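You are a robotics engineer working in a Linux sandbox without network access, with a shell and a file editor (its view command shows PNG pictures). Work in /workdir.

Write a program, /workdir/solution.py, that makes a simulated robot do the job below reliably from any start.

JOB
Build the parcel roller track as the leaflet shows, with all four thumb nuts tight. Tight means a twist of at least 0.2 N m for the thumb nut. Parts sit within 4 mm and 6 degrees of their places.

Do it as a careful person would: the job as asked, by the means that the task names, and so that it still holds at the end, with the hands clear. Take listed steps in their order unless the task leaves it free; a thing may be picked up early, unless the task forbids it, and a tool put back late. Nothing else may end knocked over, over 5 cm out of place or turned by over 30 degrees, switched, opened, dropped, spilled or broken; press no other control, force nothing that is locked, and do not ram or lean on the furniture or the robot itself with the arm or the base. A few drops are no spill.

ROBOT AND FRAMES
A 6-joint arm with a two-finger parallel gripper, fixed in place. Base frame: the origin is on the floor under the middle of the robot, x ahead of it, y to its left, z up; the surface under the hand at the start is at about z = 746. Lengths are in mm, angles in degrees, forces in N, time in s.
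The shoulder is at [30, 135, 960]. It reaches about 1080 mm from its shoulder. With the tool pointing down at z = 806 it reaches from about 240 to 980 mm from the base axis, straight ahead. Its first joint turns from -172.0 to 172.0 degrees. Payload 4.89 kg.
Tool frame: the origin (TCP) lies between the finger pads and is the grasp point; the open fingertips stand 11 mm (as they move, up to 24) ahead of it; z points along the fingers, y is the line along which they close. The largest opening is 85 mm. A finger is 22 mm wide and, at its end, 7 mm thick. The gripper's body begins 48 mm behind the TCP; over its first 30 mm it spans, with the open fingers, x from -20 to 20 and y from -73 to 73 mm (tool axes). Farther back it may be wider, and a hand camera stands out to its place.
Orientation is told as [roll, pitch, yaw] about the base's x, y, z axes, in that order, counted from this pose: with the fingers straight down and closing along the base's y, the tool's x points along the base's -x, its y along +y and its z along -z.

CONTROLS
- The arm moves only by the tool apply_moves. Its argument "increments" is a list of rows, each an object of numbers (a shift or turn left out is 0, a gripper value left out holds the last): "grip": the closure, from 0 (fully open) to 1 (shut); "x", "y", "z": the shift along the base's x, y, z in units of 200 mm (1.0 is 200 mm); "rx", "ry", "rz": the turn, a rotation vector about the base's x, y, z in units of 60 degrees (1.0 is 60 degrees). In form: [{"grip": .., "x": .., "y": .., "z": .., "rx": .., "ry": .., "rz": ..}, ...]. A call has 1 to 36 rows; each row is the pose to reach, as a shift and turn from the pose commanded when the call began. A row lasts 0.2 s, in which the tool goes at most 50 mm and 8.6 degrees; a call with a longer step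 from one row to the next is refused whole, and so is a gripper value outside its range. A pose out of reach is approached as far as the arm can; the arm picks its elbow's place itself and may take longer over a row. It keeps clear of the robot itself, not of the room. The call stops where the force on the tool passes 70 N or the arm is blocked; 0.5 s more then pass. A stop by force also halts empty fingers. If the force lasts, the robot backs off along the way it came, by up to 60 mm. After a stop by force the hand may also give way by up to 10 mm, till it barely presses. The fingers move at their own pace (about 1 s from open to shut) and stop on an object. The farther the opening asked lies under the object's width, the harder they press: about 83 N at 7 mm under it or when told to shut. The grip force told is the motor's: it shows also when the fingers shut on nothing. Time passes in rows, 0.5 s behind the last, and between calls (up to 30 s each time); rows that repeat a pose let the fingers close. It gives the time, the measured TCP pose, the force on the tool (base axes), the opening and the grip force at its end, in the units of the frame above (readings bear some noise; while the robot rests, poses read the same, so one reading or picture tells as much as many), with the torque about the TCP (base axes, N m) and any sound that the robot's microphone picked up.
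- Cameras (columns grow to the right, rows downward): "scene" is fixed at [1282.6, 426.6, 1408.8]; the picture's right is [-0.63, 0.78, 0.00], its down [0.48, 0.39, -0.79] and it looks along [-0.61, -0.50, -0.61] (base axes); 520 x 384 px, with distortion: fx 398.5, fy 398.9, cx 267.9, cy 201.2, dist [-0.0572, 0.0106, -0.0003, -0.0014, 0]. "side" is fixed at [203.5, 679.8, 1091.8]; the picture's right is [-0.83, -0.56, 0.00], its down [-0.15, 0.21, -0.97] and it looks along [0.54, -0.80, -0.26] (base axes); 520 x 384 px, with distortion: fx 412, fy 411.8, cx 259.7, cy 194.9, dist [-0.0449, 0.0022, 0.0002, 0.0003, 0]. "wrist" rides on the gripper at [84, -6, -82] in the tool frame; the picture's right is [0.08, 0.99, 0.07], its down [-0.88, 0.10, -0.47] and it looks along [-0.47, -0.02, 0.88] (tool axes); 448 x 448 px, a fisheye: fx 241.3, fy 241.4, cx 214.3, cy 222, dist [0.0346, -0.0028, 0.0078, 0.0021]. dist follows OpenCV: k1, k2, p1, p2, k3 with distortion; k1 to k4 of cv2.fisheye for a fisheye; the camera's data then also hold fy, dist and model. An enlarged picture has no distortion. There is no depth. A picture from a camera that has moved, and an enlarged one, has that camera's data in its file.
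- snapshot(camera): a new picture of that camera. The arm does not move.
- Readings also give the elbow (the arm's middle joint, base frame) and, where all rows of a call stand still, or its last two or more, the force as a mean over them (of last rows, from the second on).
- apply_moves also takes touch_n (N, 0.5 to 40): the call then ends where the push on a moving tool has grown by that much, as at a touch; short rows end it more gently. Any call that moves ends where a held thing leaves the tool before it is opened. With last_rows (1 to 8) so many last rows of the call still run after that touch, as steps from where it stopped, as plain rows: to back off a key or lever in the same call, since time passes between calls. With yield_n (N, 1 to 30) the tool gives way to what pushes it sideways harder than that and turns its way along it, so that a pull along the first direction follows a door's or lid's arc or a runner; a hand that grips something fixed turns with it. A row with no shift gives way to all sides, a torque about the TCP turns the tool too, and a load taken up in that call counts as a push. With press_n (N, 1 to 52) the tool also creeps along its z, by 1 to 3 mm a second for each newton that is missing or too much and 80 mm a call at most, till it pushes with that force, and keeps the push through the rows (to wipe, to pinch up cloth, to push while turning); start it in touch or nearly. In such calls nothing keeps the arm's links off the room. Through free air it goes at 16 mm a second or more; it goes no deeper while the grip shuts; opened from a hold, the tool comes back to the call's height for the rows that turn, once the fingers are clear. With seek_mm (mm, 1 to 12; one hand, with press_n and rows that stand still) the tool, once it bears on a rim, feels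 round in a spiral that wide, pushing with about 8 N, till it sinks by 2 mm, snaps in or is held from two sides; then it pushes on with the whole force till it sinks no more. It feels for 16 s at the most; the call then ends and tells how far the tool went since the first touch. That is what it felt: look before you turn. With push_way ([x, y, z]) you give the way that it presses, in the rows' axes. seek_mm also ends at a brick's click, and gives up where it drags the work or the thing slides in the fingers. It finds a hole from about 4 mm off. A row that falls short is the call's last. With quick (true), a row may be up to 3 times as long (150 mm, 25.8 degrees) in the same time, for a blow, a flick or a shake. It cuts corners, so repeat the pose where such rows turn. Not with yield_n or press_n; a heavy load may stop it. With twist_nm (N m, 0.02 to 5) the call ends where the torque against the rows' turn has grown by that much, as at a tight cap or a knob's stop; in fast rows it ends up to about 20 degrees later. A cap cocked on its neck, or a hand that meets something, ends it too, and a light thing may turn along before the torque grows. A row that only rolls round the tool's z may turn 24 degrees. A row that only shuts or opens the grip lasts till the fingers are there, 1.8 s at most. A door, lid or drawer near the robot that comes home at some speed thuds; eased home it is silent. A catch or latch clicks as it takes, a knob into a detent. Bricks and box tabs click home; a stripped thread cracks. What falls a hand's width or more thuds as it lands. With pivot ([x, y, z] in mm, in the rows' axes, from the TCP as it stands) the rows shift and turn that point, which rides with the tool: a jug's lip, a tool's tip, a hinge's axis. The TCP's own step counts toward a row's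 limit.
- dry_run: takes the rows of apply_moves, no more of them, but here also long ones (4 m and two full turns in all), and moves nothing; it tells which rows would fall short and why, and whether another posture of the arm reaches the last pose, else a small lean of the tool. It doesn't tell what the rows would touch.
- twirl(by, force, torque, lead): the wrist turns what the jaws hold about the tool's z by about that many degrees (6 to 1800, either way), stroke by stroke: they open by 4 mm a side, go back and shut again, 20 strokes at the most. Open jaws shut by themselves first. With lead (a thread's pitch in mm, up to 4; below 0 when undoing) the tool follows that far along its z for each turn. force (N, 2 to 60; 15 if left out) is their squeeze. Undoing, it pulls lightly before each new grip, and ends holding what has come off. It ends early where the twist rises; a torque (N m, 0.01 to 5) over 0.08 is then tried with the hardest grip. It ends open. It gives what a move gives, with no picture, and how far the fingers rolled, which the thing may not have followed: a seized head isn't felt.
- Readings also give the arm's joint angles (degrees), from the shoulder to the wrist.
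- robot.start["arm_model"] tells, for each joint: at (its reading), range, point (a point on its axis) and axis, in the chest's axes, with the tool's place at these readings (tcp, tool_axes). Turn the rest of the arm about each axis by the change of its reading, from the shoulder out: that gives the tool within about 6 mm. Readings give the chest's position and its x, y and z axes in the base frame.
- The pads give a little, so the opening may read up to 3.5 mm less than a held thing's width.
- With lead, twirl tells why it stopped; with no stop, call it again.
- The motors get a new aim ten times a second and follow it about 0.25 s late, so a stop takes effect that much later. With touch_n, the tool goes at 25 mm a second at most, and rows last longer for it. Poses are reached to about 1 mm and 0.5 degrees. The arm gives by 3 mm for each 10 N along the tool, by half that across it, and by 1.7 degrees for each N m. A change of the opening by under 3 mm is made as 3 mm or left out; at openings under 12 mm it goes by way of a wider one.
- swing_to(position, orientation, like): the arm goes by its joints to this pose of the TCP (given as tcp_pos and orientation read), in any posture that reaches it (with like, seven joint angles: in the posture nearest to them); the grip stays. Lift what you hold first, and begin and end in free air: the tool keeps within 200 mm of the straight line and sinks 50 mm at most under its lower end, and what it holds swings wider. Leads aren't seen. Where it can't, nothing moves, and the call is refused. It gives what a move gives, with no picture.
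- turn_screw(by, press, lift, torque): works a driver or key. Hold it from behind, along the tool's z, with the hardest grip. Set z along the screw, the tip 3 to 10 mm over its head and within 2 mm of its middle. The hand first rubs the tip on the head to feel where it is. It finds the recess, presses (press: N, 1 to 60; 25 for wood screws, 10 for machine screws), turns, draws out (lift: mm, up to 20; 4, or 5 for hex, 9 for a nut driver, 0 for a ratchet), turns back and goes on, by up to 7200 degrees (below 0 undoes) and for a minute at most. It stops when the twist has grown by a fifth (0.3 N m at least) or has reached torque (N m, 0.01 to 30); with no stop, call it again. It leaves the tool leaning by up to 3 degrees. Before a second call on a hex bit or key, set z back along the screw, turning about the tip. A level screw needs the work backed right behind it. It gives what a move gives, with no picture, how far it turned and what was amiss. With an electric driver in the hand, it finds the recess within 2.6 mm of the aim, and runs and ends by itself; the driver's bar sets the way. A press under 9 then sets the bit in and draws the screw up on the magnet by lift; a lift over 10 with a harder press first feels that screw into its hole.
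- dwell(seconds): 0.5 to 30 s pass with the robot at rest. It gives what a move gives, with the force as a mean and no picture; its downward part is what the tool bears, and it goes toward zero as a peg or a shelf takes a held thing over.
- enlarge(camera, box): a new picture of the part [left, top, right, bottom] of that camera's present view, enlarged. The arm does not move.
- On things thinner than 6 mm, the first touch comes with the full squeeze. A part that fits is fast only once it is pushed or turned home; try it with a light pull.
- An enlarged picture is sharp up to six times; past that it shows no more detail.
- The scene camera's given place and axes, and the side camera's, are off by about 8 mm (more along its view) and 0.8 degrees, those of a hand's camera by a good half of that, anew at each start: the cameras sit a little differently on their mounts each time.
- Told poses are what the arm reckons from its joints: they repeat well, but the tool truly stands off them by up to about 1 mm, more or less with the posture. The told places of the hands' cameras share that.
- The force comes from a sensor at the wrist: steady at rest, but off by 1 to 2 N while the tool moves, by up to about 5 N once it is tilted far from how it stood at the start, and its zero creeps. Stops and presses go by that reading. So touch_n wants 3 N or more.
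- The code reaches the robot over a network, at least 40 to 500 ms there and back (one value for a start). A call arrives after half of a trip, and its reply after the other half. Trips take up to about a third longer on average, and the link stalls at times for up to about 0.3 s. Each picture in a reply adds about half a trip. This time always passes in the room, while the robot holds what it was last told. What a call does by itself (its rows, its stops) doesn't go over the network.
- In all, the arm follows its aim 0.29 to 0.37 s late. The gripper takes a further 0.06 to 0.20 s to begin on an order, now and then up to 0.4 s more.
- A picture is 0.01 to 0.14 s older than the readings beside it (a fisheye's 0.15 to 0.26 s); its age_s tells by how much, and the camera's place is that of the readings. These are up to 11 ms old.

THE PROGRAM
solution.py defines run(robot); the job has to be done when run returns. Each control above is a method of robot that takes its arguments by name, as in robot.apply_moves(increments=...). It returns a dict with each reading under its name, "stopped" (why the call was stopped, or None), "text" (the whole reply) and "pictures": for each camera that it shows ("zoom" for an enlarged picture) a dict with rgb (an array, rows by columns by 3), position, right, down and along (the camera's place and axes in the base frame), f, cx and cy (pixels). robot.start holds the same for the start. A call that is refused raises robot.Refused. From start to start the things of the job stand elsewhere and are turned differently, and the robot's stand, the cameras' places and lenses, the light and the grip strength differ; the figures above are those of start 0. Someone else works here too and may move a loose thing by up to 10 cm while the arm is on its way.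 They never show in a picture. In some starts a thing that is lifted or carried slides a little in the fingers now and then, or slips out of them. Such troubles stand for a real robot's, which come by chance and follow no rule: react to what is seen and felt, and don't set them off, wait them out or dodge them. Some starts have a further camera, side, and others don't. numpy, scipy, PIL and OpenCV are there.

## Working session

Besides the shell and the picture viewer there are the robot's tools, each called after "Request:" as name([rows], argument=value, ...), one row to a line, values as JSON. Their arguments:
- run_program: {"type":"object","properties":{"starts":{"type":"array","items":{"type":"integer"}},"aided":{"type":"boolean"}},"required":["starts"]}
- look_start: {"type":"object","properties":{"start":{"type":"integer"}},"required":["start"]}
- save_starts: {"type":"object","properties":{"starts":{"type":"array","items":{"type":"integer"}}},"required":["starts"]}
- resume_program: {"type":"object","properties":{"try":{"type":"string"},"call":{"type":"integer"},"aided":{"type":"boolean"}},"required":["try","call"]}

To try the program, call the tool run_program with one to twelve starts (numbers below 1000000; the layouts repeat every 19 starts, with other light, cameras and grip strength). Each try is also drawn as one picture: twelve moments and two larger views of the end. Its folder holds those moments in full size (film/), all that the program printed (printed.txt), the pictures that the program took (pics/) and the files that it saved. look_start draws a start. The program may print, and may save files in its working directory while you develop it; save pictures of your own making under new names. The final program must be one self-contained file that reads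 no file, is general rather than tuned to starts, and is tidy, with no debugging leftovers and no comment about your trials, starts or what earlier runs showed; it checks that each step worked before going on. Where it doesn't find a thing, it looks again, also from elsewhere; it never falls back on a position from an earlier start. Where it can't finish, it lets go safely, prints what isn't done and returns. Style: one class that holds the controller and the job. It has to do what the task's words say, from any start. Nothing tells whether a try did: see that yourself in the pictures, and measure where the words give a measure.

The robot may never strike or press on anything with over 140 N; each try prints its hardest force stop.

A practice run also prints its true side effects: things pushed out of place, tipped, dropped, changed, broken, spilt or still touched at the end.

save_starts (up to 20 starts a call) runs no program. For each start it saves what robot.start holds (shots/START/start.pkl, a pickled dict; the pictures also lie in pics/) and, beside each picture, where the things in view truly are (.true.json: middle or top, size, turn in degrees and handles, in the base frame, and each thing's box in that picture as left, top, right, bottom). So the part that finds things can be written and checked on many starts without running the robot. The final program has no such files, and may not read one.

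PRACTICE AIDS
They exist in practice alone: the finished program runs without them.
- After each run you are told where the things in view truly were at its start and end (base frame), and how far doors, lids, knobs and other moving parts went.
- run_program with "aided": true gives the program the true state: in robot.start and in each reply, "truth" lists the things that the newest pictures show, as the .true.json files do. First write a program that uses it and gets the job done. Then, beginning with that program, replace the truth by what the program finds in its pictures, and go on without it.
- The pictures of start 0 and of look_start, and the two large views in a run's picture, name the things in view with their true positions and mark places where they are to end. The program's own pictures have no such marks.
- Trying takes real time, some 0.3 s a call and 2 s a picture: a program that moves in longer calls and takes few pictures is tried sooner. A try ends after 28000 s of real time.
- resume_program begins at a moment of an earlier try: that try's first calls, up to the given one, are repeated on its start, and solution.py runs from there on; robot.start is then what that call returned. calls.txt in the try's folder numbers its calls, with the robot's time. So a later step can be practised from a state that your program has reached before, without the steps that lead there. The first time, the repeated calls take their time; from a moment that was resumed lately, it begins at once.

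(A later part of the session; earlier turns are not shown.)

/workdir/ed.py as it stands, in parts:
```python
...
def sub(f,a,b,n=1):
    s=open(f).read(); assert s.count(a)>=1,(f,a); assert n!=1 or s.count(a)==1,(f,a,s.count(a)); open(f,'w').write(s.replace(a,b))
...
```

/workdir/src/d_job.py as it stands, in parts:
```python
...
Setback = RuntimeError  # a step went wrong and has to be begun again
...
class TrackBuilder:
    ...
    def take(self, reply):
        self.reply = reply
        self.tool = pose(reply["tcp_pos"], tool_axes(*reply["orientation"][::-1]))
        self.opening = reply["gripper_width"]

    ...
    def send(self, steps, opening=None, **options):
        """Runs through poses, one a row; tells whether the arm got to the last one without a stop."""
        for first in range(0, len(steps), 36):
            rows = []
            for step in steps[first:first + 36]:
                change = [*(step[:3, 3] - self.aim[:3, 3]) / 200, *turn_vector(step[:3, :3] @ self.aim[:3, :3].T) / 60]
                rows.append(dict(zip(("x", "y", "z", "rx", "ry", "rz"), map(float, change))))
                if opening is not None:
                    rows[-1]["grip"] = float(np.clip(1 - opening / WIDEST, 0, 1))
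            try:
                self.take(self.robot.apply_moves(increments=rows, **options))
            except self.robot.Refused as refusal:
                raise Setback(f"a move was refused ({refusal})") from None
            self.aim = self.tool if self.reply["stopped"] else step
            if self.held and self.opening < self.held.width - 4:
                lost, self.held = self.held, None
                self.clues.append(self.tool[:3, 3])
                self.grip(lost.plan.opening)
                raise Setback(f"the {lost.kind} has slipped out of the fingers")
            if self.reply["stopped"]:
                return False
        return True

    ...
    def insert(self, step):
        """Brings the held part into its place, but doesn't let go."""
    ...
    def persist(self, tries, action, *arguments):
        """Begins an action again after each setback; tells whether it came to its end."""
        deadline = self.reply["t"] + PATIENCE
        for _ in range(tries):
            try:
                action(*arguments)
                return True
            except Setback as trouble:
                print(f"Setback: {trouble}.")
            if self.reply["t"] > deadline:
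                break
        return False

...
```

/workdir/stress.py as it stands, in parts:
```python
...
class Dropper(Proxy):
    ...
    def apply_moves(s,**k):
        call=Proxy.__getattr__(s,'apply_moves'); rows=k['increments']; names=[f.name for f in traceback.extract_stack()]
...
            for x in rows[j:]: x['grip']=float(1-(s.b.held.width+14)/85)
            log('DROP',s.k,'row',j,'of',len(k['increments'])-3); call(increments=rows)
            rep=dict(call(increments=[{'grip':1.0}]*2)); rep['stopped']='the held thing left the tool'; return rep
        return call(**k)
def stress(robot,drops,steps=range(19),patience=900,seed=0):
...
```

Request:
run_program(starts=[75,66,64,67,74])

```text
start 75: the program ran to its end; ended at 1641 s after 846 calls; force stops 0; side effects: none; picture: runs/029_start75/film.png
truly, at the start (base frame, mm): track frame middle [577.0, -249.0, 782.0], turned -112.0 degrees; steel roller middle [586.0, 46.0, 765.0], turned 169.0 degrees; steel roller middle [548.0, 53.0, 765.0], turned -11.0 degrees; steel roller middle [625.0, 39.0, 765.0], turned -11.0 degrees; steel roller middle [664.0, 31.0, 765.0], turned -11.0 degrees; steel roller middle [703.0, 24.0, 765.0], turned -11.0 degrees; steel roller middle [741.0, 17.0, 765.0], turned -11.0 degrees; brake roller middle [509.0, 60.0, 765.0], turned 169.0 degrees; steel roller middle [780.0, 9.0, 765.0], turned -11.0 degrees; spacer middle [313.0, -577.0, 775.0], turned 122.0 degrees; spacer middle [340.0, -652.0, 753.0], turned 171.0 degrees; spacer middle [389.0, -604.0, 775.0], turned -21.0 degrees; spacer middle [449.0, -620.0, 775.0], turned 101.0 degrees; guide rail middle [502.0, -466.0, 766.0], turned 167.0 degrees; guide rail middle [463.0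, -531.0, 766.0], turned 162.0 degrees; end stop middle [535.0, -642.0, 785.0], turned 72.0 degrees
truly, at the end (base frame, mm): track frame middle [576.0, -249.0, 782.0], turned -112.0 degrees; steel roller middle [561.0, -287.0, 777.0], turned -112.0 degrees; steel roller middle [531.0, -361.0, 777.0], turned -112.0 degrees; steel roller middle [575.0, -251.0, 777.0], turned -112.0 degrees; steel roller middle [620.0, -141.0, 777.0], turned -112.0 degrees; steel roller middle [634.0, -104.0, 777.0], turned -112.0 degrees; steel roller middle [604.0, -177.0, 777.0], turned 68.0 degrees; brake roller middle [546.0, -325.0, 777.0], turned 68.0 degrees; steel roller middle [590.0, -214.0, 777.0], turned -112.0 degrees; spacer middle [546.0, -121.0, 775.0], turned 177.0 degrees; spacer middle [466.0, -321.0, 775.0], turned 104.0 degrees; spacer middle [607.0, -377.0, 775.0], turned 31.0 degrees; spacer middle [686.0, -176.0, 775.0], turned 137.0 degrees; guide rail middle [506.0, -221.0, 802.0], turned 68.0 degrees; guide rail middle [645.0, -276.0, 802.0], turned 68.0 degrees; end stop middle [518.0, -396.0, 791.0], turned 68.0 degrees
Setback: the fingers met something beside the spacer.
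Setback: the fingers met something beside the spacer.
The roller track is built, with all four thumb nuts tight.

start 66: the program ran to its end; ended at 1414 s after 806 calls; force stops 0; side effects: none; picture: runs/029_start66/film.png
truly, at the start (base frame, mm): track frame middle [814.0, 56.0, 788.0], turned -61.0 degrees; steel roller middle [546.0, 351.0, 770.0], turned 8.0 degrees; steel roller middle [628.0, 370.0, 770.0], turned 9.0 degrees; steel roller middle [670.0, 369.0, 770.0], turned 8.0 degrees; steel roller middle [712.0, 374.0, 770.0], turned -172.0 degrees; steel roller middle [753.0, 380.0, 770.0], turned 8.0 degrees; steel roller middle [795.0, 386.0, 770.0], turned 8.0 degrees; brake roller middle [587.0, 357.0, 770.0], turned 8.0 degrees; steel roller middle [836.0, 392.0, 770.0], turned 8.0 degrees; spacer middle [622.0, -299.0, 772.0], turned -115.0 degrees; spacer middle [742.0, -398.0, 780.0], turned -170.0 degrees; spacer middle [697.0, -438.0, 780.0], turned -24.0 degrees; spacer middle [867.0, -290.0, 780.0], turned -21.0 degrees; guide rail middle [779.0, -210.0, 771.0], turned -167.0 degrees; guide rail middle [793.0, -273.0, 771.0], turned -161.0 degrees; end stop middle [927.0, -341.0, 791.0], turned 103.0 degrees
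truly, at the end (base frame, mm): track frame middle [814.0, 56.0, 788.0], turned -61.0 degrees; steel roller middle [735.0, 201.0, 782.0], turned -61.0 degrees; steel roller middle [875.0, -57.0, 782.0], turned -61.0 degrees; steel roller middle [835.0, 17.0, 782.0], turned -61.0 degrees; steel roller middle [815.0, 54.0, 782.0], turned 119.0 degrees; steel roller middle [795.0, 91.0, 782.0], turned -61.0 degrees; steel roller middle [775.0, 127.0, 782.0], turned -61.0 degrees; brake roller middle [855.0, -20.0, 782.0], turned -62.0 degrees; steel roller middle [755.0, 164.0, 782.0], turned -61.0 degrees; spacer middle [798.0, -83.0, 780.0], turned -56.0 degrees; spacer middle [939.0, -6.0, 780.0], turned -96.0 degrees; spacer middle [829.0, 195.0, 780.0], turned 50.0 degrees; spacer middle [688.0, 119.0, 780.0], turned 38.0 degrees; guide rail middle [884.0, 93.0, 809.0], turned 119.0 degrees; guide rail middle [744.0, 17.0, 809.0], turned 118.0 degrees; end stop middle [894.0, -92.0, 797.0], turned 119.0 degrees
The roller track is built, with all four thumb nuts tight.

start 64: the program ran to its end; ended at 1323 s after 753 calls; force stops 0; side effects: none; picture: runs/029_start64/film.png
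truly, at the start (base frame, mm): track frame middle [764.0, 74.0, 785.0], turned -74.0 degrees; steel roller middle [692.0, 405.0, 768.0], turned -154.0 degrees; steel roller middle [540.0, 332.0, 768.0], turned 26.0 degrees; steel roller middle [502.0, 314.0, 768.0], turned 26.0 degrees; steel roller middle [654.0, 387.0, 768.0], turned 26.0 degrees; steel roller middle [578.0, 350.0, 768.0], turned -154.0 degrees; steel roller middle [730.0, 424.0, 768.0], turned 26.0 degrees; brake roller middle [616.0, 369.0, 768.0], turned 26.0 degrees; steel roller middle [768.0, 442.0, 768.0], turned 26.0 degrees; spacer middle [629.0, -363.0, 770.0], turned 91.0 degrees; spacer middle [721.0, -370.0, 778.0], turned -80.0 degrees; spacer middle [776.0, -393.0, 778.0], turned 32.0 degrees; spacer middle [900.0, -302.0, 778.0], turned 6.0 degrees; guide rail middle [759.0, -174.0, 769.0], turned -152.0 degrees; guide rail middle [763.0, -272.0, 769.0], turned -157.0 degrees; end stop middle [909.0, -331.0, 789.0], turned 111.0 degrees
truly, at the end (base frame, mm): track frame middle [763.0, 74.0, 785.0], turned -74.0 degrees; steel roller middle [741.0, 152.0, 780.0], turned -74.0 degrees; steel roller middle [800.0, -51.0, 780.0], turned 106.0 degrees; steel roller middle [776.0, 30.0, 780.0], turned 106.0 degrees; steel roller middle [752.0, 112.0, 780.0], turned 106.0 degrees; steel roller middle [763.0, 71.0, 780.0], turned -74.0 degrees; steel roller middle [729.0, 192.0, 780.0], turned 106.0 degrees; brake roller middle [788.0, -10.0, 780.0], turned 106.0 degrees; steel roller middle [717.0, 233.0, 780.0], turned 106.0 degrees; spacer middle [718.0, -60.0, 778.0], turned 153.0 degrees; spacer middle [654.0, 162.0, 778.0], turned -18.0 degrees; spacer middle [808.0,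 208.0, 778.0], turned 92.0 degrees; spacer middle [873.0, -14.0, 778.0], turned 52.0 degrees; guide rail middle [840.0, 96.0, 807.0], turned 107.0 degrees; guide rail middle [686.0, 51.0, 807.0], turned 107.0 degrees; end stop middle [811.0, -89.0, 795.0], turned 106.0 degrees
The roller track is built, with all four thumb nuts tight.

start 67: the program ran to its end; ended at 1418 s after 860 calls; force stops 0; side effects: none; picture: runs/029_start67/film.png
truly, at the start (base frame, mm): track frame middle [671.0, 32.0, 797.0], turned -88.0 degrees; steel roller middle [558.0, 398.0, 780.0], turned -14.0 degrees; steel roller middle [596.0, 388.0, 780.0], turned -14.0 degrees; steel roller middle [674.0, 369.0, 780.0], turned 166.0 degrees; steel roller middle [712.0, 359.0, 780.0], turned -14.0 degrees; steel roller middle [751.0, 349.0, 780.0], turned -14.0 degrees; steel roller middle [635.0, 378.0, 780.0], turned -14.0 degrees; brake roller middle [790.0, 339.0, 780.0], turned -14.0 degrees; steel roller middle [828.0, 329.0, 780.0], turned -14.0 degrees; spacer middle [501.0, -377.0, 790.0], turned -165.0 degrees; spacer middle [487.0, -413.0, 790.0], turned 60.0 degrees; spacer middle [544.0, -342.0, 790.0], turned 73.0 degrees; spacer middle [583.0, -397.0, 790.0], turned 150.0 degrees; guide rail middle [626.0, -219.0, 776.0], turned -170.0 degrees; guide rail middle [595.0, -299.0, 781.0], turned 176.0 degrees; end stop middle [691.0, -428.0, 800.0], turned 84.0 degrees
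truly, at the end (base frame, mm): track frame middle [671.0, 32.0, 797.0], turned -88.0 degrees; steel roller middle [666.0, 189.0, 792.0], turned 92.0 degrees; steel roller middle [667.0, 149.0, 792.0], turned 92.0 degrees; steel roller middle [670.0, 29.0, 792.0], turned 92.0 degrees; steel roller middle [672.0, -11.0, 792.0], turned 92.0 degrees; steel roller middle [675.0, -91.0, 792.0], turned 92.0 degrees; steel roller middle [668.0, 109.0, 792.0], turned -88.0 degrees; brake roller middle [673.0, -50.0, 792.0], turned -88.0 degrees; steel roller middle [669.0, 69.0, 792.0], turned -88.0 degrees; spacer middle [591.0, 139.0, 790.0], turned -115.0 degrees; spacer middle [751.0, -75.0, 790.0], turned 121.0 degrees; spacer middle [598.0, -80.0, 790.0], turned 119.0 degrees; spacer middle [743.0, 143.0, 790.0], turned -160.0 degrees; guide rail middle [595.0, 29.0, 817.0], turned 92.0 degrees; guide rail middle [747.0, 35.0, 817.0], turned 92.0 degrees; end stop middle [676.0, -128.0, 806.0], turned 92.0 degrees
Setback: the thumb nut isn't between the fingers.
Setback: the thumb nut isn't where it was seen.
The roller track is built, with all four thumb nuts tight.

start 74: the program ran to its end; ended at 1561 s after 774 calls; force stops 0; side effects: none; picture: runs/029_start74/film.png
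truly, at the start (base frame, mm): track frame middle [672.0, 24.0, 795.0], turned -93.0 degrees; steel roller middle [705.0, 320.0, 778.0], turned 6.0 degrees; steel roller middle [509.0, 299.0, 778.0], turned 6.0 degrees; steel roller middle [587.0, 308.0, 778.0], turned 6.0 degrees; steel roller middle [627.0, 312.0, 778.0], turned 6.0 degrees; steel roller middle [467.0, 312.0, 778.0], turned -176.0 degrees; steel roller middle [548.0, 304.0, 778.0], turned 6.0 degrees; brake roller middle [666.0, 316.0, 778.0], turned -174.0 degrees; steel roller middle [745.0, 324.0, 778.0], turned 6.0 degrees; spacer middle [541.0, -386.0, 788.0], turned -112.0 degrees; spacer middle [593.0, -361.0, 788.0], turned 51.0 degrees; spacer middle [495.0, -364.0, 780.0], turned 157.0 degrees; spacer middle [678.0, -406.0, 788.0], turned 88.0 degrees; guide rail middle [726.0, -239.0, 779.0], turned 172.0 degrees; guide rail middle [719.0, -296.0, 779.0], turned 175.0 degrees; end stop middle [776.0, -418.0, 798.0], turned 80.0 degrees
truly, at the end (base frame, mm): track frame middle [671.0, 24.0, 795.0], turned -93.0 degrees; steel roller middle [665.0, -98.0, 790.0], turned -93.0 degrees; steel roller middle [671.0, 22.0, 790.0], turned -93.0 degrees; steel roller middle [675.0, 100.0, 790.0], turned 87.0 degrees; steel roller middle [674.0, 61.0, 790.0], turned -93.0 degrees; steel roller middle [670.0, -18.0, 790.0], turned 87.0 degrees; steel roller middle [678.0, 140.0, 790.0], turned -93.0 degrees; brake roller middle [667.0, -58.0, 790.0], turned 87.0 degrees; steel roller middle [680.0, 179.0, 790.0], turned -93.0 degrees; spacer middle [741.0, -88.0, 788.0], turned -70.0 degrees; spacer middle [591.0, -81.0, 788.0], turned 109.0 degrees; spacer middle [753.0, 128.0, 788.0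], turned -161.0 degrees; spacer middle [602.0, 136.0, 788.0], turned 130.0 degrees; guide rail middle [746.0, 21.0, 815.0], turned 87.0 degrees; guide rail middle [597.0, 28.0, 815.0], turned 87.0 degrees; end stop middle [663.0, -134.0, 804.0], turned 87.0 degrees
The roller track is built, with all four thumb nuts tight.
```

View /workdir/runs/029_start75/film.png

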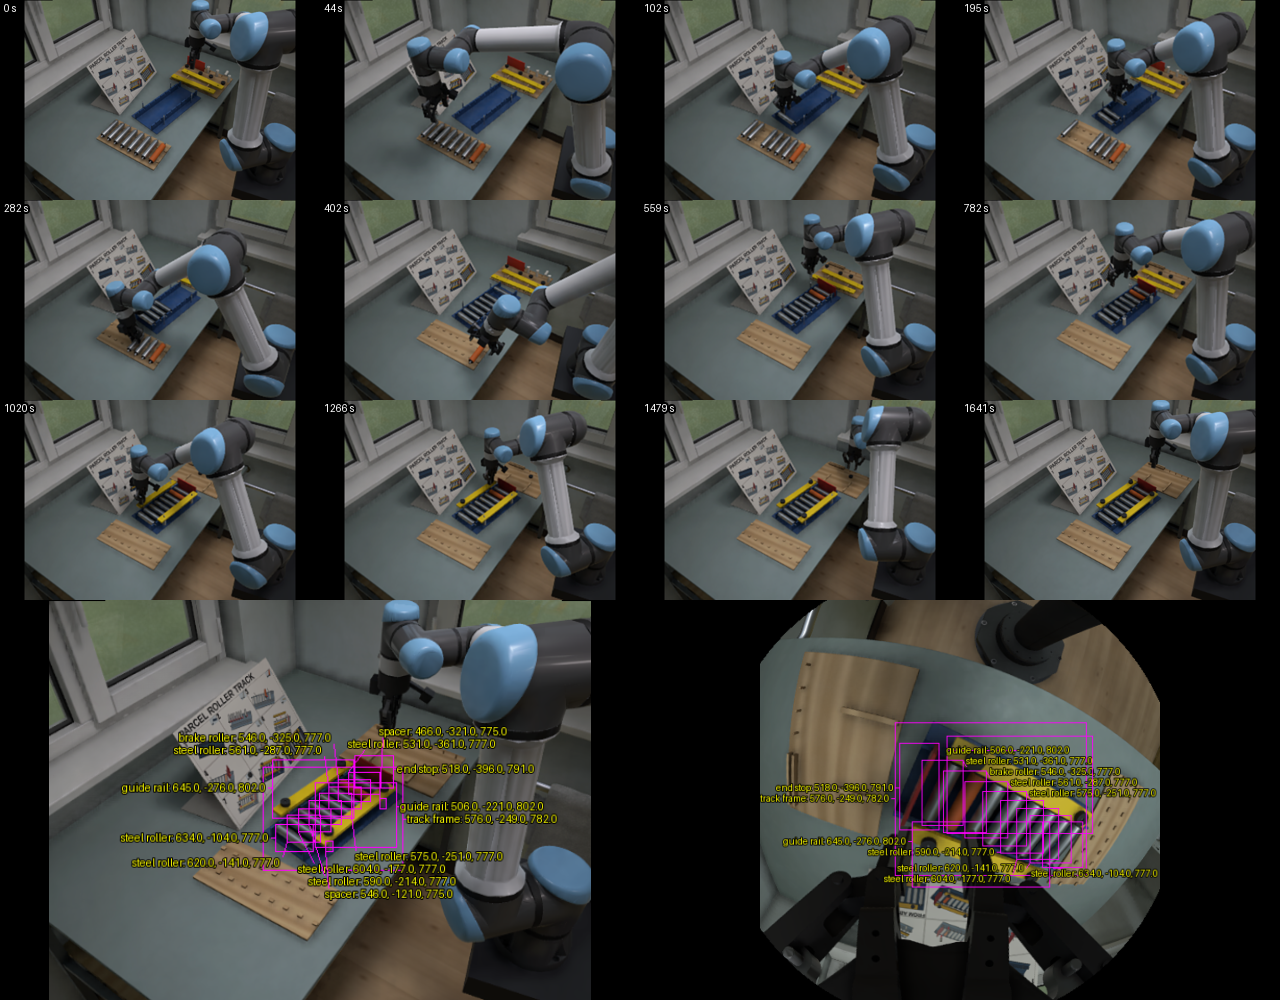

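```bash
cd /workdir; cp solution.py built_v6.py; rm -rf src_v6; cp -r src src_v6; ls runs/029_start75 runs/029_start75/film; head -30 runs/029_start75/calls.txt; cat sum4.py nuts.py
```

```text
runs/029_start75:
calls.txt
film
film.png
pics
printed.txt
solution.py

runs/029_start75/film:
00_0s.png
01_44s.png
02_102s.png
03_195s.png
04_282s.png
05_402s.png
06_559s.png
07_782s.png
08_1020s.png
09_1266s.png
10_1479s.png
11_1641s.png
1 3.6 s apply_moves
2 3.9 s enlarge
3 7.4 s apply_moves
4 7.6 s enlarge
5 8.0 s enlarge
6 11.1 s apply_moves
7 11.3 s enlarge
8 11.8 s enlarge
9 16.0 s apply_moves
10 16.3 s enlarge
11 16.7 s enlarge
12 21.1 s apply_moves
13 21.4 s enlarge
14 21.8 s enlarge
15 24.8 s apply_moves
16 25.1 s enlarge
17 25.6 s enlarge
18 30.1 s apply_moves
19 30.4 s enlarge
20 30.8 s enlarge
21 37.0 s apply_moves
22 37.2 s enlarge
23 39.5 s apply_moves
24 39.7 s enlarge
25 43.8 s apply_moves
26 44.0 s enlarge
27 44.5 s enlarge
28 44.9 s enlarge
29 45.2 s enlarge
30 67.9 s apply_moves
"""per step of a stress run: time, setbacks (coded)"""
import re,sys,itertools
CODE=[('slipped','S'),('met something','b'),("can't get",'X'),('is found','N'),('where it was','W'),('between the','G'),('askew','A'),("doesn't go",'I'),('in its place','P'),('stood on','E'),('FAILED','!'),('arm was','F'),('frame','R'),('refused','r'),('tight','T'),('down on','D')]
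for run in sys.argv[1:]:
    out=[];t=0;cur=None
    for l in open(f'{run}/log.txt'):
        m=re.match(r'#(\d+) t(\d+)',l)
        if m: t=int(m[2])
        if l.startswith('STEP'):
            if cur and cur[2]: out.append(f"{cur[0]}({t-cur[1]}s):"+''.join(k+(str(n) if (n:=len(list(g)))>1 else '') for k,g in itertools.groupby(cur[2])))
            cur=[l.split()[1],t,'']
        if l.startswith('PRINT Setback'): cur[2]+=next((c for a,c in CODE if a in l),'?')
    print(run[5:],' '.join(out))
"""one line per final tightening stroke: twist/opening readings"""
import re,sys
for run in sys.argv[1:]:
    out='';strokes=0
    for l in open(f'{run}/log.txt'):
        if l.startswith('STEP') and 'nut' in l: out+=f"\n{run[-10:]} {l.split()[1]}:"; strokes=0
        m=re.match(r'#\d+ t\d+ (\S+) .* T\[(.*)\] w([\d.]+) g([\d.]+)',l)
        if not m: continue
        if m[1]=='grip<tighten' and float(m[4])>5: strokes+=1; new=True
        if m[1].startswith('turn_home'):
            if new: out+=f' |s{strokes} g{float(m[4]):.0f}:'; new=False
            out+=f" {round(100*float(m[2].split(',')[2]))}"
    print(out.strip())
```

```bash
cd /workdir && cat mont.py; ls runs/029_start66/pics | tail -8; cat pic_of.py
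```

```text
import sys,cv2,numpy as np
# mont.py out cols scale files...
out,cols,sc=sys.argv[1],int(sys.argv[2]),float(sys.argv[3])
I=[cv2.imread(f) for f in sys.argv[4:]]
I=[cv2.resize(i,None,fx=sc,fy=sc,interpolation=cv2.INTER_CUBIC if sc>1 else cv2.INTER_AREA) for i in I]
h=max(i.shape[0] for i in I);w=max(i.shape[1] for i in I)
rows=(len(I)+cols-1)//cols
M=np.zeros((rows*h,cols*w,3),np.uint8)
for k,i in enumerate(I):
    cv2.putText(i,sys.argv[4+k].split('/')[-1][:14],(3,12),0,0.4,(0,255,255),1)
    M[k//cols*h:k//cols*h+i.shape[0],k%cols*w:k%cols*w+i.shape[1]]=i
cv2.imwrite(out,M)
775_zoom.json
775_zoom.png
776_zoom.json
776_zoom.png
860_zoom.json
860_zoom.png
861_zoom.json
861_zoom.png
import glob,sys
def pic_of(run,call):
    n=0
    for l in open(f'/workdir/runs/{run}/calls.txt'):
        p=l.split()
        if p[-1]=='enlarge':
            n+=1
            if int(p[0])>=call: break
    fs=sorted(glob.glob(f'/workdir/runs/{run}/pics/*_zoom.png'),key=lambda f:int(f.split('/')[-1].split('_')[0]))
    return fs[n-1]
if __name__=='__main__': print(' '.join(pic_of(sys.argv[1],int(c)) for c in sys.argv[2:]))
```

```bash
cd /workdir && cat > endpics.py <<'E'
"""for each run: the close-up taken after each nut was tightened, and the last wide one"""
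import sys,glob,cv2,numpy as np
rows=[]
for run in sys.argv[2:]:
    calls=[l.split() for l in open(f'{run}/calls.txt')]
    fs=sorted(glob.glob(f'{run}/pics/*_zoom.png'),key=lambda f:int(f.split('/')[-1].split('_')[0]))
    idx=[k for k,c in enumerate(calls) if c[-1]=='enlarge']
    after=[n for n in range(1,len(idx)) if idx[n]-idx[n-1]>38]
    pics=[cv2.resize(cv2.imread(fs[n+1]),(250,250),interpolation=cv2.INTER_AREA) for n in after[-4:]]+[cv2.resize(cv2.imread(fs[-2]),(250,250),interpolation=cv2.INTER_AREA)]
    print(run,len(after),[idx[n]-idx[n-1] for n in after])
    row=np.hstack(pics+[np.zeros((250,250,3),np.uint8)]*(5-len(pics))); cv2.putText(row,run[-8:],(3,14),0,.5,(0,0,255),1); rows.append(row)
cv2.imwrite(sys.argv[1],np.vstack(rows))
E
python endpics.py pics/end029.png runs/029_start*
```

```text
runs/029_start64 4 [65, 67, 65, 65]
runs/029_start66 4 [80, 80, 79, 82]
runs/029_start67 4 [96, 96, 86, 97]
runs/029_start74 4 [77, 73, 71, 86]
runs/029_start75 4 [86, 72, 86, 76]
```

View /workdir/pics/end029.png

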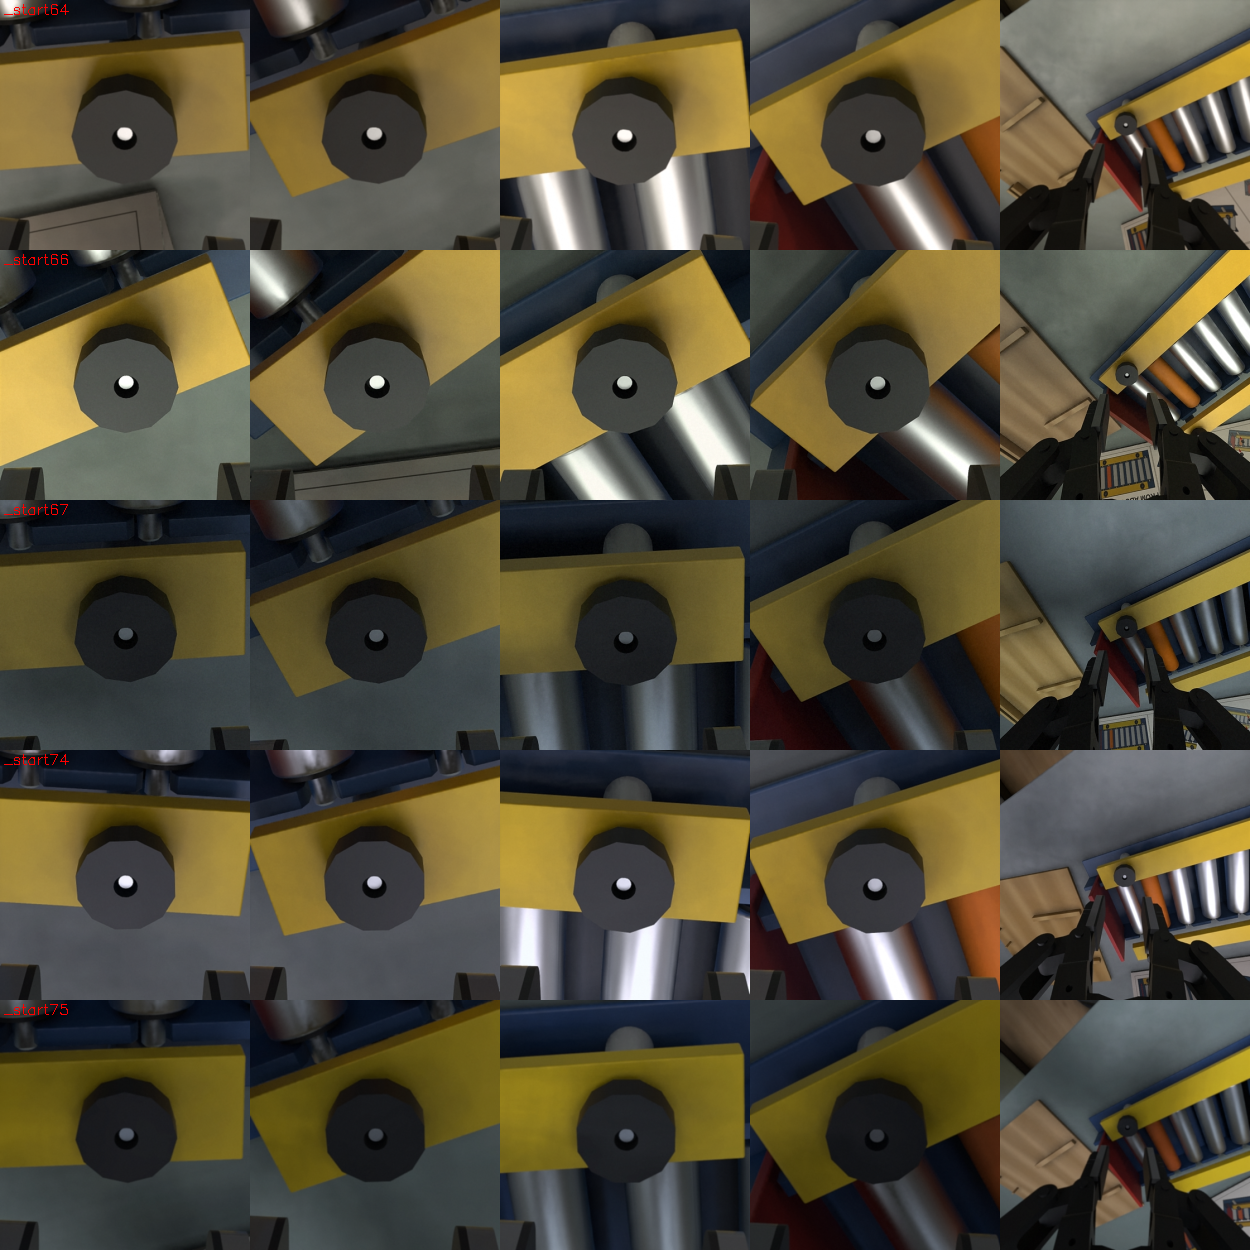

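```bash
cd /workdir && cat stress.py ed.py; cat runs/027_start4/solution.py; cat lg.sh; head -30 dev.py
```

```text
"""dev only: drops parts on the way, to practise the recoveries"""
from devrun import *
import devrun
WHEN={'end stop':(.35,1),'spacer':(.2,.6),'thumb nut':(.15,.5)}
class Dropper(Proxy):
    def __init__(s,robot,drops,seed,n=0): Proxy.__init__(s,robot,n); s.drops=drops; s.rng=np.random.default_rng(seed); s.k=None; s.b=None
    def apply_moves(s,**k):
        call=Proxy.__getattr__(s,'apply_moves'); rows=k['increments']; names=[f.name for f in traceback.extract_stack()]
        if s.b and s.b.held and s.b.held.plan.final and s.k in s.drops and 'insert' in names and 'travel' in names and len(rows)>6:
            s.drops.remove(s.k); j=int(s.rng.uniform(*WHEN.get(s.b.held.kind,(0,1)))*(len(rows)-3)); rows=[dict(x) for x in rows[:j+2]]
            for x in rows[j:]: x['grip']=float(1-(s.b.held.width+14)/85)
            log('DROP',s.k,'row',j,'of',len(k['increments'])-3); call(increments=rows)
            rep=dict(call(increments=[{'grip':1.0}]*2)); rep['stopped']='the held thing left the tool'; return rep
        return call(**k)
def stress(robot,drops,steps=range(19),patience=900,seed=0):
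    dev.print=lambda *a: log('PRINT',*a); dev.PATIENCE=patience
    p=Dropper(robot,list(drops),seed+int(os.getcwd().split('start')[-1])); b=TrackBuilder(p); p.b=b; instrument(b)
    def tighten(self,step): pass
    seated=TrackBuilder.is_seated
    TrackBuilder.tighten=tighten; TrackBuilder.is_seated=lambda self,step,proud=0: seated(self,step,HOLDS[step[0]].proud)
    try:
        b.persist(2,b.find_frame); b.persist(2,b.find_leaflet)
        for k in steps:
            p.k=k; t=b.reply['t']
            if not b.persist(20,b.carry_out,b.steps[k]):
                print('failed',k); log('PRINT Setback: FAILED'); p.snapshot(camera='scene'); p.n+=0
                if b.held: b.persist(2,b.withdraw)
                if k>=9: break
                b.mark([*b.done,b.steps[k]])
        b.persist(3,b.withdraw)
    except Exception as e:
        log(traceback.format_exc()); print('ended:',repr(e))
    p.b=None; save(b,'end')
A,B,C,D='/workdir/src/a_vision.py','/workdir/src/b_find.py','/workdir/src/c_arm.py','/workdir/src/d_job.py'
def sub(f,a,b,n=1):
    s=open(f).read(); assert s.count(a)>=1,(f,a); assert n!=1 or s.count(a)==1,(f,a,s.count(a)); open(f,'w').write(s.replace(a,b))
def between(f,a,b,new):
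    s=open(f).read(); i=s.index(a); j=s.index(b,i); open(f,'w').write(s[:i]+new+s[j:])
import sys; sys.path.insert(0,'/workdir')
from stress import *
def run(robot): stress(robot,[8,8,12,18,18,18,18],patience=1000,seed=100)
#!/bin/sh
# lg.sh run fromstep tostep : compact log
a=$(grep -n "^STEP $2 " runs/$1/log.txt | head -1 | cut -d: -f1); b=$(grep -n "^STEP $3 " runs/$1/log.txt | head -1 | cut -d: -f1); [ -z "$b" ] && b='$'
sed -n "$a,${b}p" runs/$1/log.txt | grep "${4:-pin[0-9]\|STEP\|Setback\|DROP\|feel<}" | sed -e 's/ T\[[^]]*\]//' -e 's/ g[0-9.]* / /' -e 's/, /,/g' -e 's/apply_moves<//' -e 's/ F\[[^]]*\]//' -e 's/ d\[[^]]*\]//' -e 's/PRINT Setback: //' -e "s/{'touch_n': \([0-9]*\)}/\1N/" -e 's/stopped in row [0-9]*: //' -e 's/ a\[-\?0.0,-\?0.0,[^]]*\]//' | cut -c1-130
import json,glob,sys,time
import numpy as np,cv2
np.set_printoptions(precision=2,suppress=True,linewidth=170)
for f in sorted(glob.glob('/workdir/src/[a-y]_*.py')): exec(compile(open(f).read(),f,'exec'))
def loadpic(f):
    j=json.load(open(f[:-4]+'.json')); j['rgb']=cv2.imread(f)[:,:,::-1]; return j
def overlay(view,items,others=(),sc=2,reach=0.5):
    im=cv2.resize((255*(np.clip(view.rgb,0,255)/255)**0.75).astype(np.uint8)[:,:,::-1],None,fx=sc,fy=sc,interpolation=cv2.INTER_CUBIC)
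    for it in items:
        P,_,m,g=edge_misses(it,view,[o for o in others if o is not it],reach)
        for u,mm,gg in zip(project(view,P),m,g):
            ok=abs(mm)<2.5*np.hypot(.4*gg,.12)
            cv2.circle(im,tuple(int(round(x)) for x in (u+.5)*sc-.5),1,(0,255,0) if ok else (0,0,255),-1)
    return im
def sheet(ims,cols,name='/workdir/pics/m.png'):
    h=max(i.shape[0] for i in ims);w=max(i.shape[1] for i in ims); rows=(len(ims)+cols-1)//cols
    M=np.zeros((rows*h,cols*w,3),np.uint8)
    for k,i in enumerate(ims): M[k//cols*h:k//cols*h+i.shape[0],k%cols*w:k%cols*w+i.shape[1]]=i
    cv2.imwrite(name,M)
def truth(start):
    th={}
    for s in (start%19,start%19+19):
        for c in ['scene','wrist','side']:
            for t in json.load(open(f'/workdir/shots/{s}/pics/000_{c}.true.json'))['things']:
                if not any(o['name']==t['name'] and np.linalg.norm(np.array(o['centre'])-t['centre'])<15 for o in th.values()): th[len(th)]=t
    return list(th.values())
import pickle
RUNS=sorted(glob.glob('/workdir/runs/00[89]_start*'),key=lambda r:int(r.split('start')[-1])%19)
def dataset(run,seat):
    D,mount=pickle.load(open(run+'/data.pkl','rb'))
```

```bash
cd /workdir && python - <<'E'
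from ed import *
sub(D,'''            try:
                self.take(self.robot.apply_moves(increments=rows, **options))
            except self.robot.Refused as refusal:
                raise Setback(f"a move was refused ({refusal})") from None
''','''            self.take(self.robot.apply_moves(increments=rows, **options))
''')
sub(D,'''            except Setback as trouble:
                print(f"Setback: {trouble}.")''','''            except (Setback, self.robot.Refused) as trouble:
                print(f"Setback: {trouble}")''')
E
cat > solution.py <<'E'
import sys; sys.path.insert(0,'/workdir')
from stress import *
def run(robot): stress(robot,[3,8,10,14,15,16,17,18],patience=1200,seed=200)
E
```

```text
(no output)
```

Request:
run_program(starts=[4,12,2,15])

```text
start 4: the program ran to its end; ended at 1485 s after 699 calls; force stops 0; side effects: none; picture: runs/030_start4/film.png
truly, at the start (base frame, mm): track frame middle [739.0, 129.0, 780.0], turned -94.0 degrees; steel roller middle [471.0, 384.0, 763.0], turned 23.0 degrees; steel roller middle [509.0, 400.0, 763.0], turned 22.0 degrees; steel roller middle [546.0, 415.0, 763.0], turned 22.0 degrees; steel roller middle [621.0, 445.0, 763.0], turned 22.0 degrees; steel roller middle [658.0, 460.0, 763.0], turned 22.0 degrees; steel roller middle [695.0, 475.0, 763.0], turned 22.0 degrees; brake roller middle [583.0, 430.0, 763.0], turned 22.0 degrees; steel roller middle [733.0, 490.0, 763.0], turned 22.0 degrees; spacer middle [625.0, -324.0, 765.0], turned 40.0 degrees; spacer middle [653.0, -279.0, 773.0], turned 95.0 degrees; spacer middle [686.0, -310.0, 773.0], turned 127.0 degrees; spacer middle [756.0, -300.0, 773.0], turned 53.0 degrees; guide rail middle [740.0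, -125.0, 764.0], turned 176.0 degrees; guide rail middle [761.0, -183.0, 764.0], turned 179.0 degrees; end stop middle [845.0, -302.0, 783.0], turned 89.0 degrees
truly, at the end (base frame, mm): track frame middle [739.0, 129.0, 780.0], turned -94.0 degrees; steel roller middle [739.0, 127.0, 775.0], turned -94.0 degrees; steel roller middle [736.0, 86.0, 775.0], turned 86.0 degrees; steel roller middle [731.0, 5.0, 775.0], turned -94.0 degrees; steel roller middle [742.0, 166.0, 775.0], turned 86.0 degrees; steel roller middle [744.0, 207.0, 775.0], turned -94.0 degrees; steel roller middle [746.0, 247.0, 775.0], turned -93.0 degrees; brake roller middle [733.0, 46.0, 775.0], turned -94.0 degrees; steel roller middle [749.0, 287.0, 775.0], turned -94.0 degrees; spacer middle [808.0, 14.0, 773.0], turned 81.0 degrees; spacer middle [669.0, 243.0, 773.0], turned 121.0 degrees; spacer middle [656.0, 23.0, 773.0], turned 108.0 degrees; spacer middle [822.0, 234.0, 773.0], turned 88.0 degrees; guide rail middle [816.0, 123.0, 801.0], turned -94.0 degrees; guide rail middle [662.0, 133.0, 801.0], turned -93.0 degrees; end stop middle [728.0, -32.0, 789.0], turned 86.0 degrees

start 12: the program ran to its end; ended at 1454 s after 721 calls; force stops 0; side effects: none; picture: runs/030_start12/film.png
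truly, at the start (base frame, mm): track frame middle [636.0, -25.0, 781.0], turned -54.0 degrees; steel roller middle [426.0, 285.0, 765.0], turned 10.0 degrees; steel roller middle [464.0, 291.0, 765.0], turned 10.0 degrees; steel roller middle [540.0, 304.0, 765.0], turned 10.0 degrees; steel roller middle [579.0, 311.0, 765.0], turned 10.0 degrees; steel roller middle [502.0, 298.0, 765.0], turned -170.0 degrees; steel roller middle [655.0, 324.0, 765.0], turned 10.0 degrees; brake roller middle [614.0, 333.0, 765.0], turned -170.0 degrees; steel roller middle [693.0, 330.0, 765.0], turned 10.0 degrees; spacer middle [490.0, -449.0, 774.0], turned -34.0 degrees; spacer middle [529.0, -466.0, 774.0], turned -25.0 degrees; spacer middle [577.0, -445.0, 774.0], turned 59.0 degrees; spacer middle [591.0, -472.0, 774.0], turned 163.0 degrees; guide rail middle [608.0, -298.0, 766.0], turned -180.0 degrees; guide rail middle [606.0, -352.0, 766.0], turned -176.0 degrees; end stop middle [695.0, -469.0, 784.0], turned -92.0 degrees
truly, at the end (base frame, mm): track frame middle [635.0, -25.0, 781.0], turned -55.0 degrees; steel roller middle [547.0, 99.0, 776.0], turned 126.0 degrees; steel roller middle [569.0, 68.0, 776.0], turned -55.0 degrees; steel roller middle [614.0, 5.0, 776.0], turned -54.0 degrees; steel roller middle [705.0, -122.0, 776.0], turned -54.0 degrees; steel roller middle [592.0, 36.0, 776.0], turned 126.0 degrees; steel roller middle [659.0, -58.0, 776.0], turned -55.0 degrees; brake roller middle [682.0, -91.0, 776.0], turned 126.0 degrees; steel roller middle [637.0, -27.0, 776.0], turned -55.0 degrees; spacer middle [634.0, 105.0, 774.0], turned 47.0 degrees; spacer middle [637.0, -155.0, 774.0], turned 88.0 degrees; spacer middle [514.0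, 19.0, 774.0], turned 153.0 degrees; spacer middle [757.0, -69.0, 774.0], turned -102.0 degrees; guide rail middle [576.0, -68.0, 801.0], turned 126.0 degrees; guide rail middle [696.0, 18.0, 801.0], turned 125.0 degrees; end stop middle [726.0, -151.0, 790.0], turned -55.0 degrees

start 2: the program ran to its end; ended at 3628 s after 2429 calls; force stops 0; side effects: rt stop was dropped, not set down; picture: runs/030_start2/film.png
truly, at the start (base frame, mm): track frame middle [681.0, 129.0, 781.0], turned -68.0 degrees; steel roller middle [455.0, 407.0, 764.0], turned 11.0 degrees; steel roller middle [494.0, 431.0, 764.0], turned 11.0 degrees; steel roller middle [571.0, 446.0, 764.0], turned 11.0 degrees; steel roller middle [609.0, 453.0, 764.0], turned 11.0 degrees; steel roller middle [648.0, 461.0, 764.0], turned 11.0 degrees; steel roller middle [686.0, 468.0, 764.0], turned 11.0 degrees; brake roller middle [533.0, 438.0, 764.0], turned 11.0 degrees; steel roller middle [725.0, 475.0, 764.0], turned 11.0 degrees; spacer middle [614.0, -350.0, 766.0], turned -124.0 degrees; spacer middle [721.0, -316.0, 774.0], turned 78.0 degrees; spacer middle [576.0, -223.0, 766.0], turned -32.0 degrees; spacer middle [830.0, -235.0, 774.0], turned 131.0 degrees; guide rail middle [744.0, -118.0, 765.0], turned -162.0 degrees; guide rail middle [761.0, -191.0, 765.0], turned -158.0 degrees; end stop middle [881.0, -266.0, 784.0], turned 112.0 degrees
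truly, at the end (base frame, mm): track frame middle [681.0, 129.0, 781.0], turned -68.0 degrees; steel roller middle [624.0, 272.0, 775.0], turned -68.0 degrees; steel roller middle [726.0, 17.0, 775.0], turned 112.0 degrees; steel roller middle [639.0, 236.0, 775.0], turned -68.0 degrees; steel roller middle [682.0, 127.0, 775.0], turned -68.0 degrees; steel roller middle [653.0, 199.0, 775.0], turned 112.0 degrees; steel roller middle [668.0, 163.0, 775.0], turned 112.0 degrees; brake roller middle [711.0, 54.0, 775.0], turned -68.0 degrees; steel roller middle [696.0, 90.0, 775.0], turned -68.0 degrees; spacer middle [711.0, 256.0, 774.0], turned -57.0 degrees; spacer middle [572.0, 201.0, 774.0], turned 141.0 degrees; spacer middle [790.0, 57.0, 774.0], turned 20.0 degrees; spacer middle [652.0, 2.0, 774.0], turned 164.0 degrees; guide rail middle [743.0, -118.0, 765.0], turned -162.0 degrees; guide rail middle [751.0, 157.0, 801.0], turned 112.0 degrees; end stop middle [790.0, -128.0, 771.0], turned 108.0 degrees
failed 8
failed 14

start 15: the program ran to its end; ended at 1998 s after 865 calls; force stops 0; side effects: none; picture: runs/030_start15/film.png
truly, at the start (base frame, mm): track frame middle [660.0, -61.0, 796.0], turned -104.0 degrees; steel roller middle [484.0, 289.0, 779.0], turned -15.0 degrees; steel roller middle [522.0, 278.0, 779.0], turned -16.0 degrees; steel roller middle [600.0, 258.0, 779.0], turned -15.0 degrees; steel roller middle [638.0, 248.0, 779.0], turned -15.0 degrees; steel roller middle [561.0, 268.0, 779.0], turned 165.0 degrees; steel roller middle [716.0, 227.0, 779.0], turned -15.0 degrees; brake roller middle [677.0, 237.0, 779.0], turned 165.0 degrees; steel roller middle [754.0, 217.0, 779.0], turned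 -15.0 degrees; spacer middle [428.0, -524.0, 781.0], turned 83.0 degrees; spacer middle [497.0, -459.0, 789.0], turned 35.0 degrees; spacer middle [511.0, -525.0, 789.0], turned 149.0 degrees; spacer middle [589.0, -490.0, 789.0], turned -126.0 degrees; guide rail middle [609.0, -346.0, 780.0], turned -180.0 degrees; guide rail middle [612.0, -393.0, 780.0], turned 179.0 degrees; end stop middle [696.0, -511.0, 799.0], turned 89.0 degrees
truly, at the end (base frame, mm): track frame middle [655.0, -58.0, 796.0], turned -103.0 degrees; steel roller middle [674.0, 17.0, 791.0], turned 77.0 degrees; steel roller middle [660.0, -33.0, 779.0], turned -137.0 degrees; steel roller middle [627.0, -178.0, 791.0], turned 77.0 degrees; steel roller middle [639.0, 248.0, 779.0], turned -14.0 degrees; steel roller middle [645.0, -100.0, 791.0], turned 77.0 degrees; steel roller middle [682.0, 56.0, 791.0], turned -103.0 degrees; brake roller middle [636.0, -139.0, 791.0], turned 77.0 degrees; steel roller middle [691.0, 95.0, 791.0], turned -103.0 degrees; spacer middle [704.0, -182.0, 789.0], turned 129.0 degrees; spacer middle [753.0, 32.0, 789.0], turned -165.0 degrees; spacer middle [556.0, -148.0, 789.0], turned -172.0 degrees; guide rail middle [728.0, -76.0, 816.0], turned 77.0 degrees; guide rail middle [581.0, -41.0, 816.0], turned 77.0 degrees; end stop middle [620.0, -214.0, 805.0], turned 77.0 degrees; thumb nut middle [704.0, -182.0, 834.0], turned -154.0 degrees
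```

```bash
cd /workdir && python sum4.py runs/030_start*; ./lg.sh 030_start15 2 7 'pin[0-9]\|STEP\|Setback\|DROP\|feel<\|is_seated\|SCAN\|sight_held'
```

```text
030_start12 3(121s):S 8(149s):S? 10(107s):S 12(71s):b 14(77s):S 15(183s):SGW 16(85s):S 17(123s):S 18(80s):S
030_start15 3(37s):S 4(199s):I 8(155s):S? 10(133s):S 14(84s):S 15(201s):SW? 16(152s):GWS 17(454s):b2?S 18(105s):bS
030_start2 1(62s):X 3(167s):S 8(1284s):SX15! 10(121s):S 13(314s):W 14(1246s):N8!
030_start4 3(100s):S 8(82s):S 10(124s):S 14(81s):S 15(216s):bSb? 16(91s):S 17(138s):Sb 18(84s):S
STEP 2 carry_out ('steel roller',(-81.0,0,34),90)
   pin29 steel roller m0.83 sc0.82 at[484.3,289.4,778.9]
#76 t157 feel<reach_for 12r 5N p[484.6,289.4,798.5] o[0.0,-0.1,75.0] w30.0 
   of:sight_held32 steel roller m0.81 sc0.00 at[679.0,13.6,872.9]
   best/45:sight_held33 steel roller m0.81 sc0.00 at[679.0,13.6,872.7] a[0.0,-0.1,0.0]
#84 t170 feel<insert 7r 4N p[679.1,14.0,819.8] o[0.0,0.0,-13.3] w26.3 
#85 t172 feel<insert 4r 5N p[679.4,13.8,810.2] o[0.0,-0.1,-13.3] w26.3 TOUCH
   of:is_seated36 steel roller m0.80 sc0.00 at[679.7,13.7,790.4]
STEP 3 carry_out ('steel roller',(-39.0,0,34),90)
   pin37 steel roller m0.80 sc0.79 at[523.8,279.1,778.7]
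#96 t200 feel<reach_for 14r 5N p[518.9,280.8,797.2] o[-15.1,0.2,75.2] w30.3 
DROP 3 row 12 of 14
the steel roller has slipped out of the fingers
   of:is_seated41 steel roller m0.55 sc0.00 at[668.3,-24.4,790.5]
STEP 4 carry_out ('steel roller',(3.0,0,34),90)
   pin42 steel roller m0.82 sc0.78 at[561.7,268.8,778.5]
#111 t237 feel<reach_for 12r 5N p[561.7,268.9,798.0] o[-0.2,-0.1,75.1] w30.0 
   of:sight_held45 steel roller m0.81 sc0.00 at[660.9,-63.8,872.8] a[0.0,0.3,-0.0]
   best/45:sight_held46 steel roller m0.81 sc0.00 at[661.0,-63.8,872.7] a[0.0,0.1,0.0]
#119 t251 feel<insert 6r 4N p[660.2,-63.9,824.7] o[0.1,-0.2,-13.3] w26.3 TOUCH
   of:sight_held48 steel roller m0.77 sc0.00 at[660.0,-63.6,871.7] a[0.0,-0.6,-0.1]
   best/45:sight_held49 steel roller m0.81 sc0.00 at[660.0,-63.7,871.9] a[-0.0,-0.3,0.0]
#128 t286 feel<insert 6r 4N p[658.9,-63.6,823.8] o[0.2,0.2,-14.4] w26.3 TOUCH
   of:sight_held51 steel roller m0.80 sc0.00 at[658.1,-63.9,870.9] a[-0.0,-0.1,0.1]
   best/45:sight_held52 steel roller m0.81 sc0.00 at[658.1,-63.8,870.9]
#138 t316 feel<insert 6r 4N p[658.5,-64.0,823.4] o[0.1,0.2,-14.0] w26.3 TOUCH
   of:sight_held54 steel roller m0.82 sc0.00 at[658.9,-61.6,870.6] a[-0.0,-0.1,0.0]
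   best/45:sight_held55 steel roller m0.79 sc0.00 at[659.0,-61.5,870.3] a[-0.0,-0.3,-0.0]
#147 t344 feel<insert 6r 4N p[659.5,-63.5,824.0] o[-0.1,0.5,-14.4] w26.3 TOUCH
   of:sight_held57 steel roller m0.80 sc0.00 at[657.8,-64.1,871.4] a[0.0,-0.2,-0.0]
   best/45:sight_held58 steel roller m0.77 sc0.00 at[657.8,-64.0,871.4]
#155 t371 feel<insert 6r 4N p[659.4,-64.5,823.7] o[-0.1,0.9,-14.4] w26.3 TOUCH
the steel roller doesn't go into its place
#159 t399 feel<set_down 22r 4N p[561.3,270.1,797.9] o[0.0,0.1,75.5] w26.3 TOUCH
   of:is_seated61 steel roller m0.51 sc0.00 at[656.3,-64.0,790.4]
   pin62 steel roller m0.55 sc0.00 at[659.7,-77.3,765.9] a[-11.1,-26.5,2.8]
STEP 5 carry_out ('steel roller',(45.0,0,34),90)
   pin64 steel roller m0.82 sc0.00 at[562.7,269.6,778.8] a[-0.6,0.2,-0.0]
#175 t442 feel<reach_for 12r 5N p[562.6,269.8,798.2] o[-0.1,0.1,75.3] w30.0 
   of:sight_held67 steel roller m0.85 sc0.00 at[648.2,-103.4,873.0] a[0.0,-0.1,-0.1]
   best/45:sight_held68 steel roller m0.85 sc0.00 at[648.3,-103.4,872.7] a[0.0,-0.3,-0.0]
#183 t455 feel<insert 6r 4N p[647.9,-103.7,819.9] o[0.0,0.1,-14.4] w26.3 
#184 t456 feel<insert 4r 5N p[648.2,-103.7,809.6] o[0.0,0.1,-14.4] w26.3 
   of:is_seated71 steel roller m0.77 sc0.00 at[648.4,-103.6,790.5]
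STEP 6 carry_out ('steel roller',(129.0,0,34),90)
   pin72 steel roller m0.78 sc0.78 at[602.6,258.2,778.7]
#195 t483 feel<reach_for 14r 5N p[598.0,259.5,797.2] o[-14.9,0.1,75.0] w30.0 
   of:sight_held75 steel roller m0.85 sc0.00 at[628.3,-181.4,873.3] a[-0.0,-0.1,-0.1]
#203 t497 feel<insert 6r 4N p[628.8,-181.4,820.2] o[0.0,0.1,-14.0] w26.3 
#204 t498 feel<insert 4r 5N p[628.8,-181.1,809.3] o[0.0,0.1,-14.0] w26.3 TOUCH
   of:is_seated78 steel roller m0.84 sc0.00 at[629.0,-181.4,790.3] a[0.0,0.1,0.0]
STEP 7 carry_out ('brake roller',(87.0,0,34),90)
```

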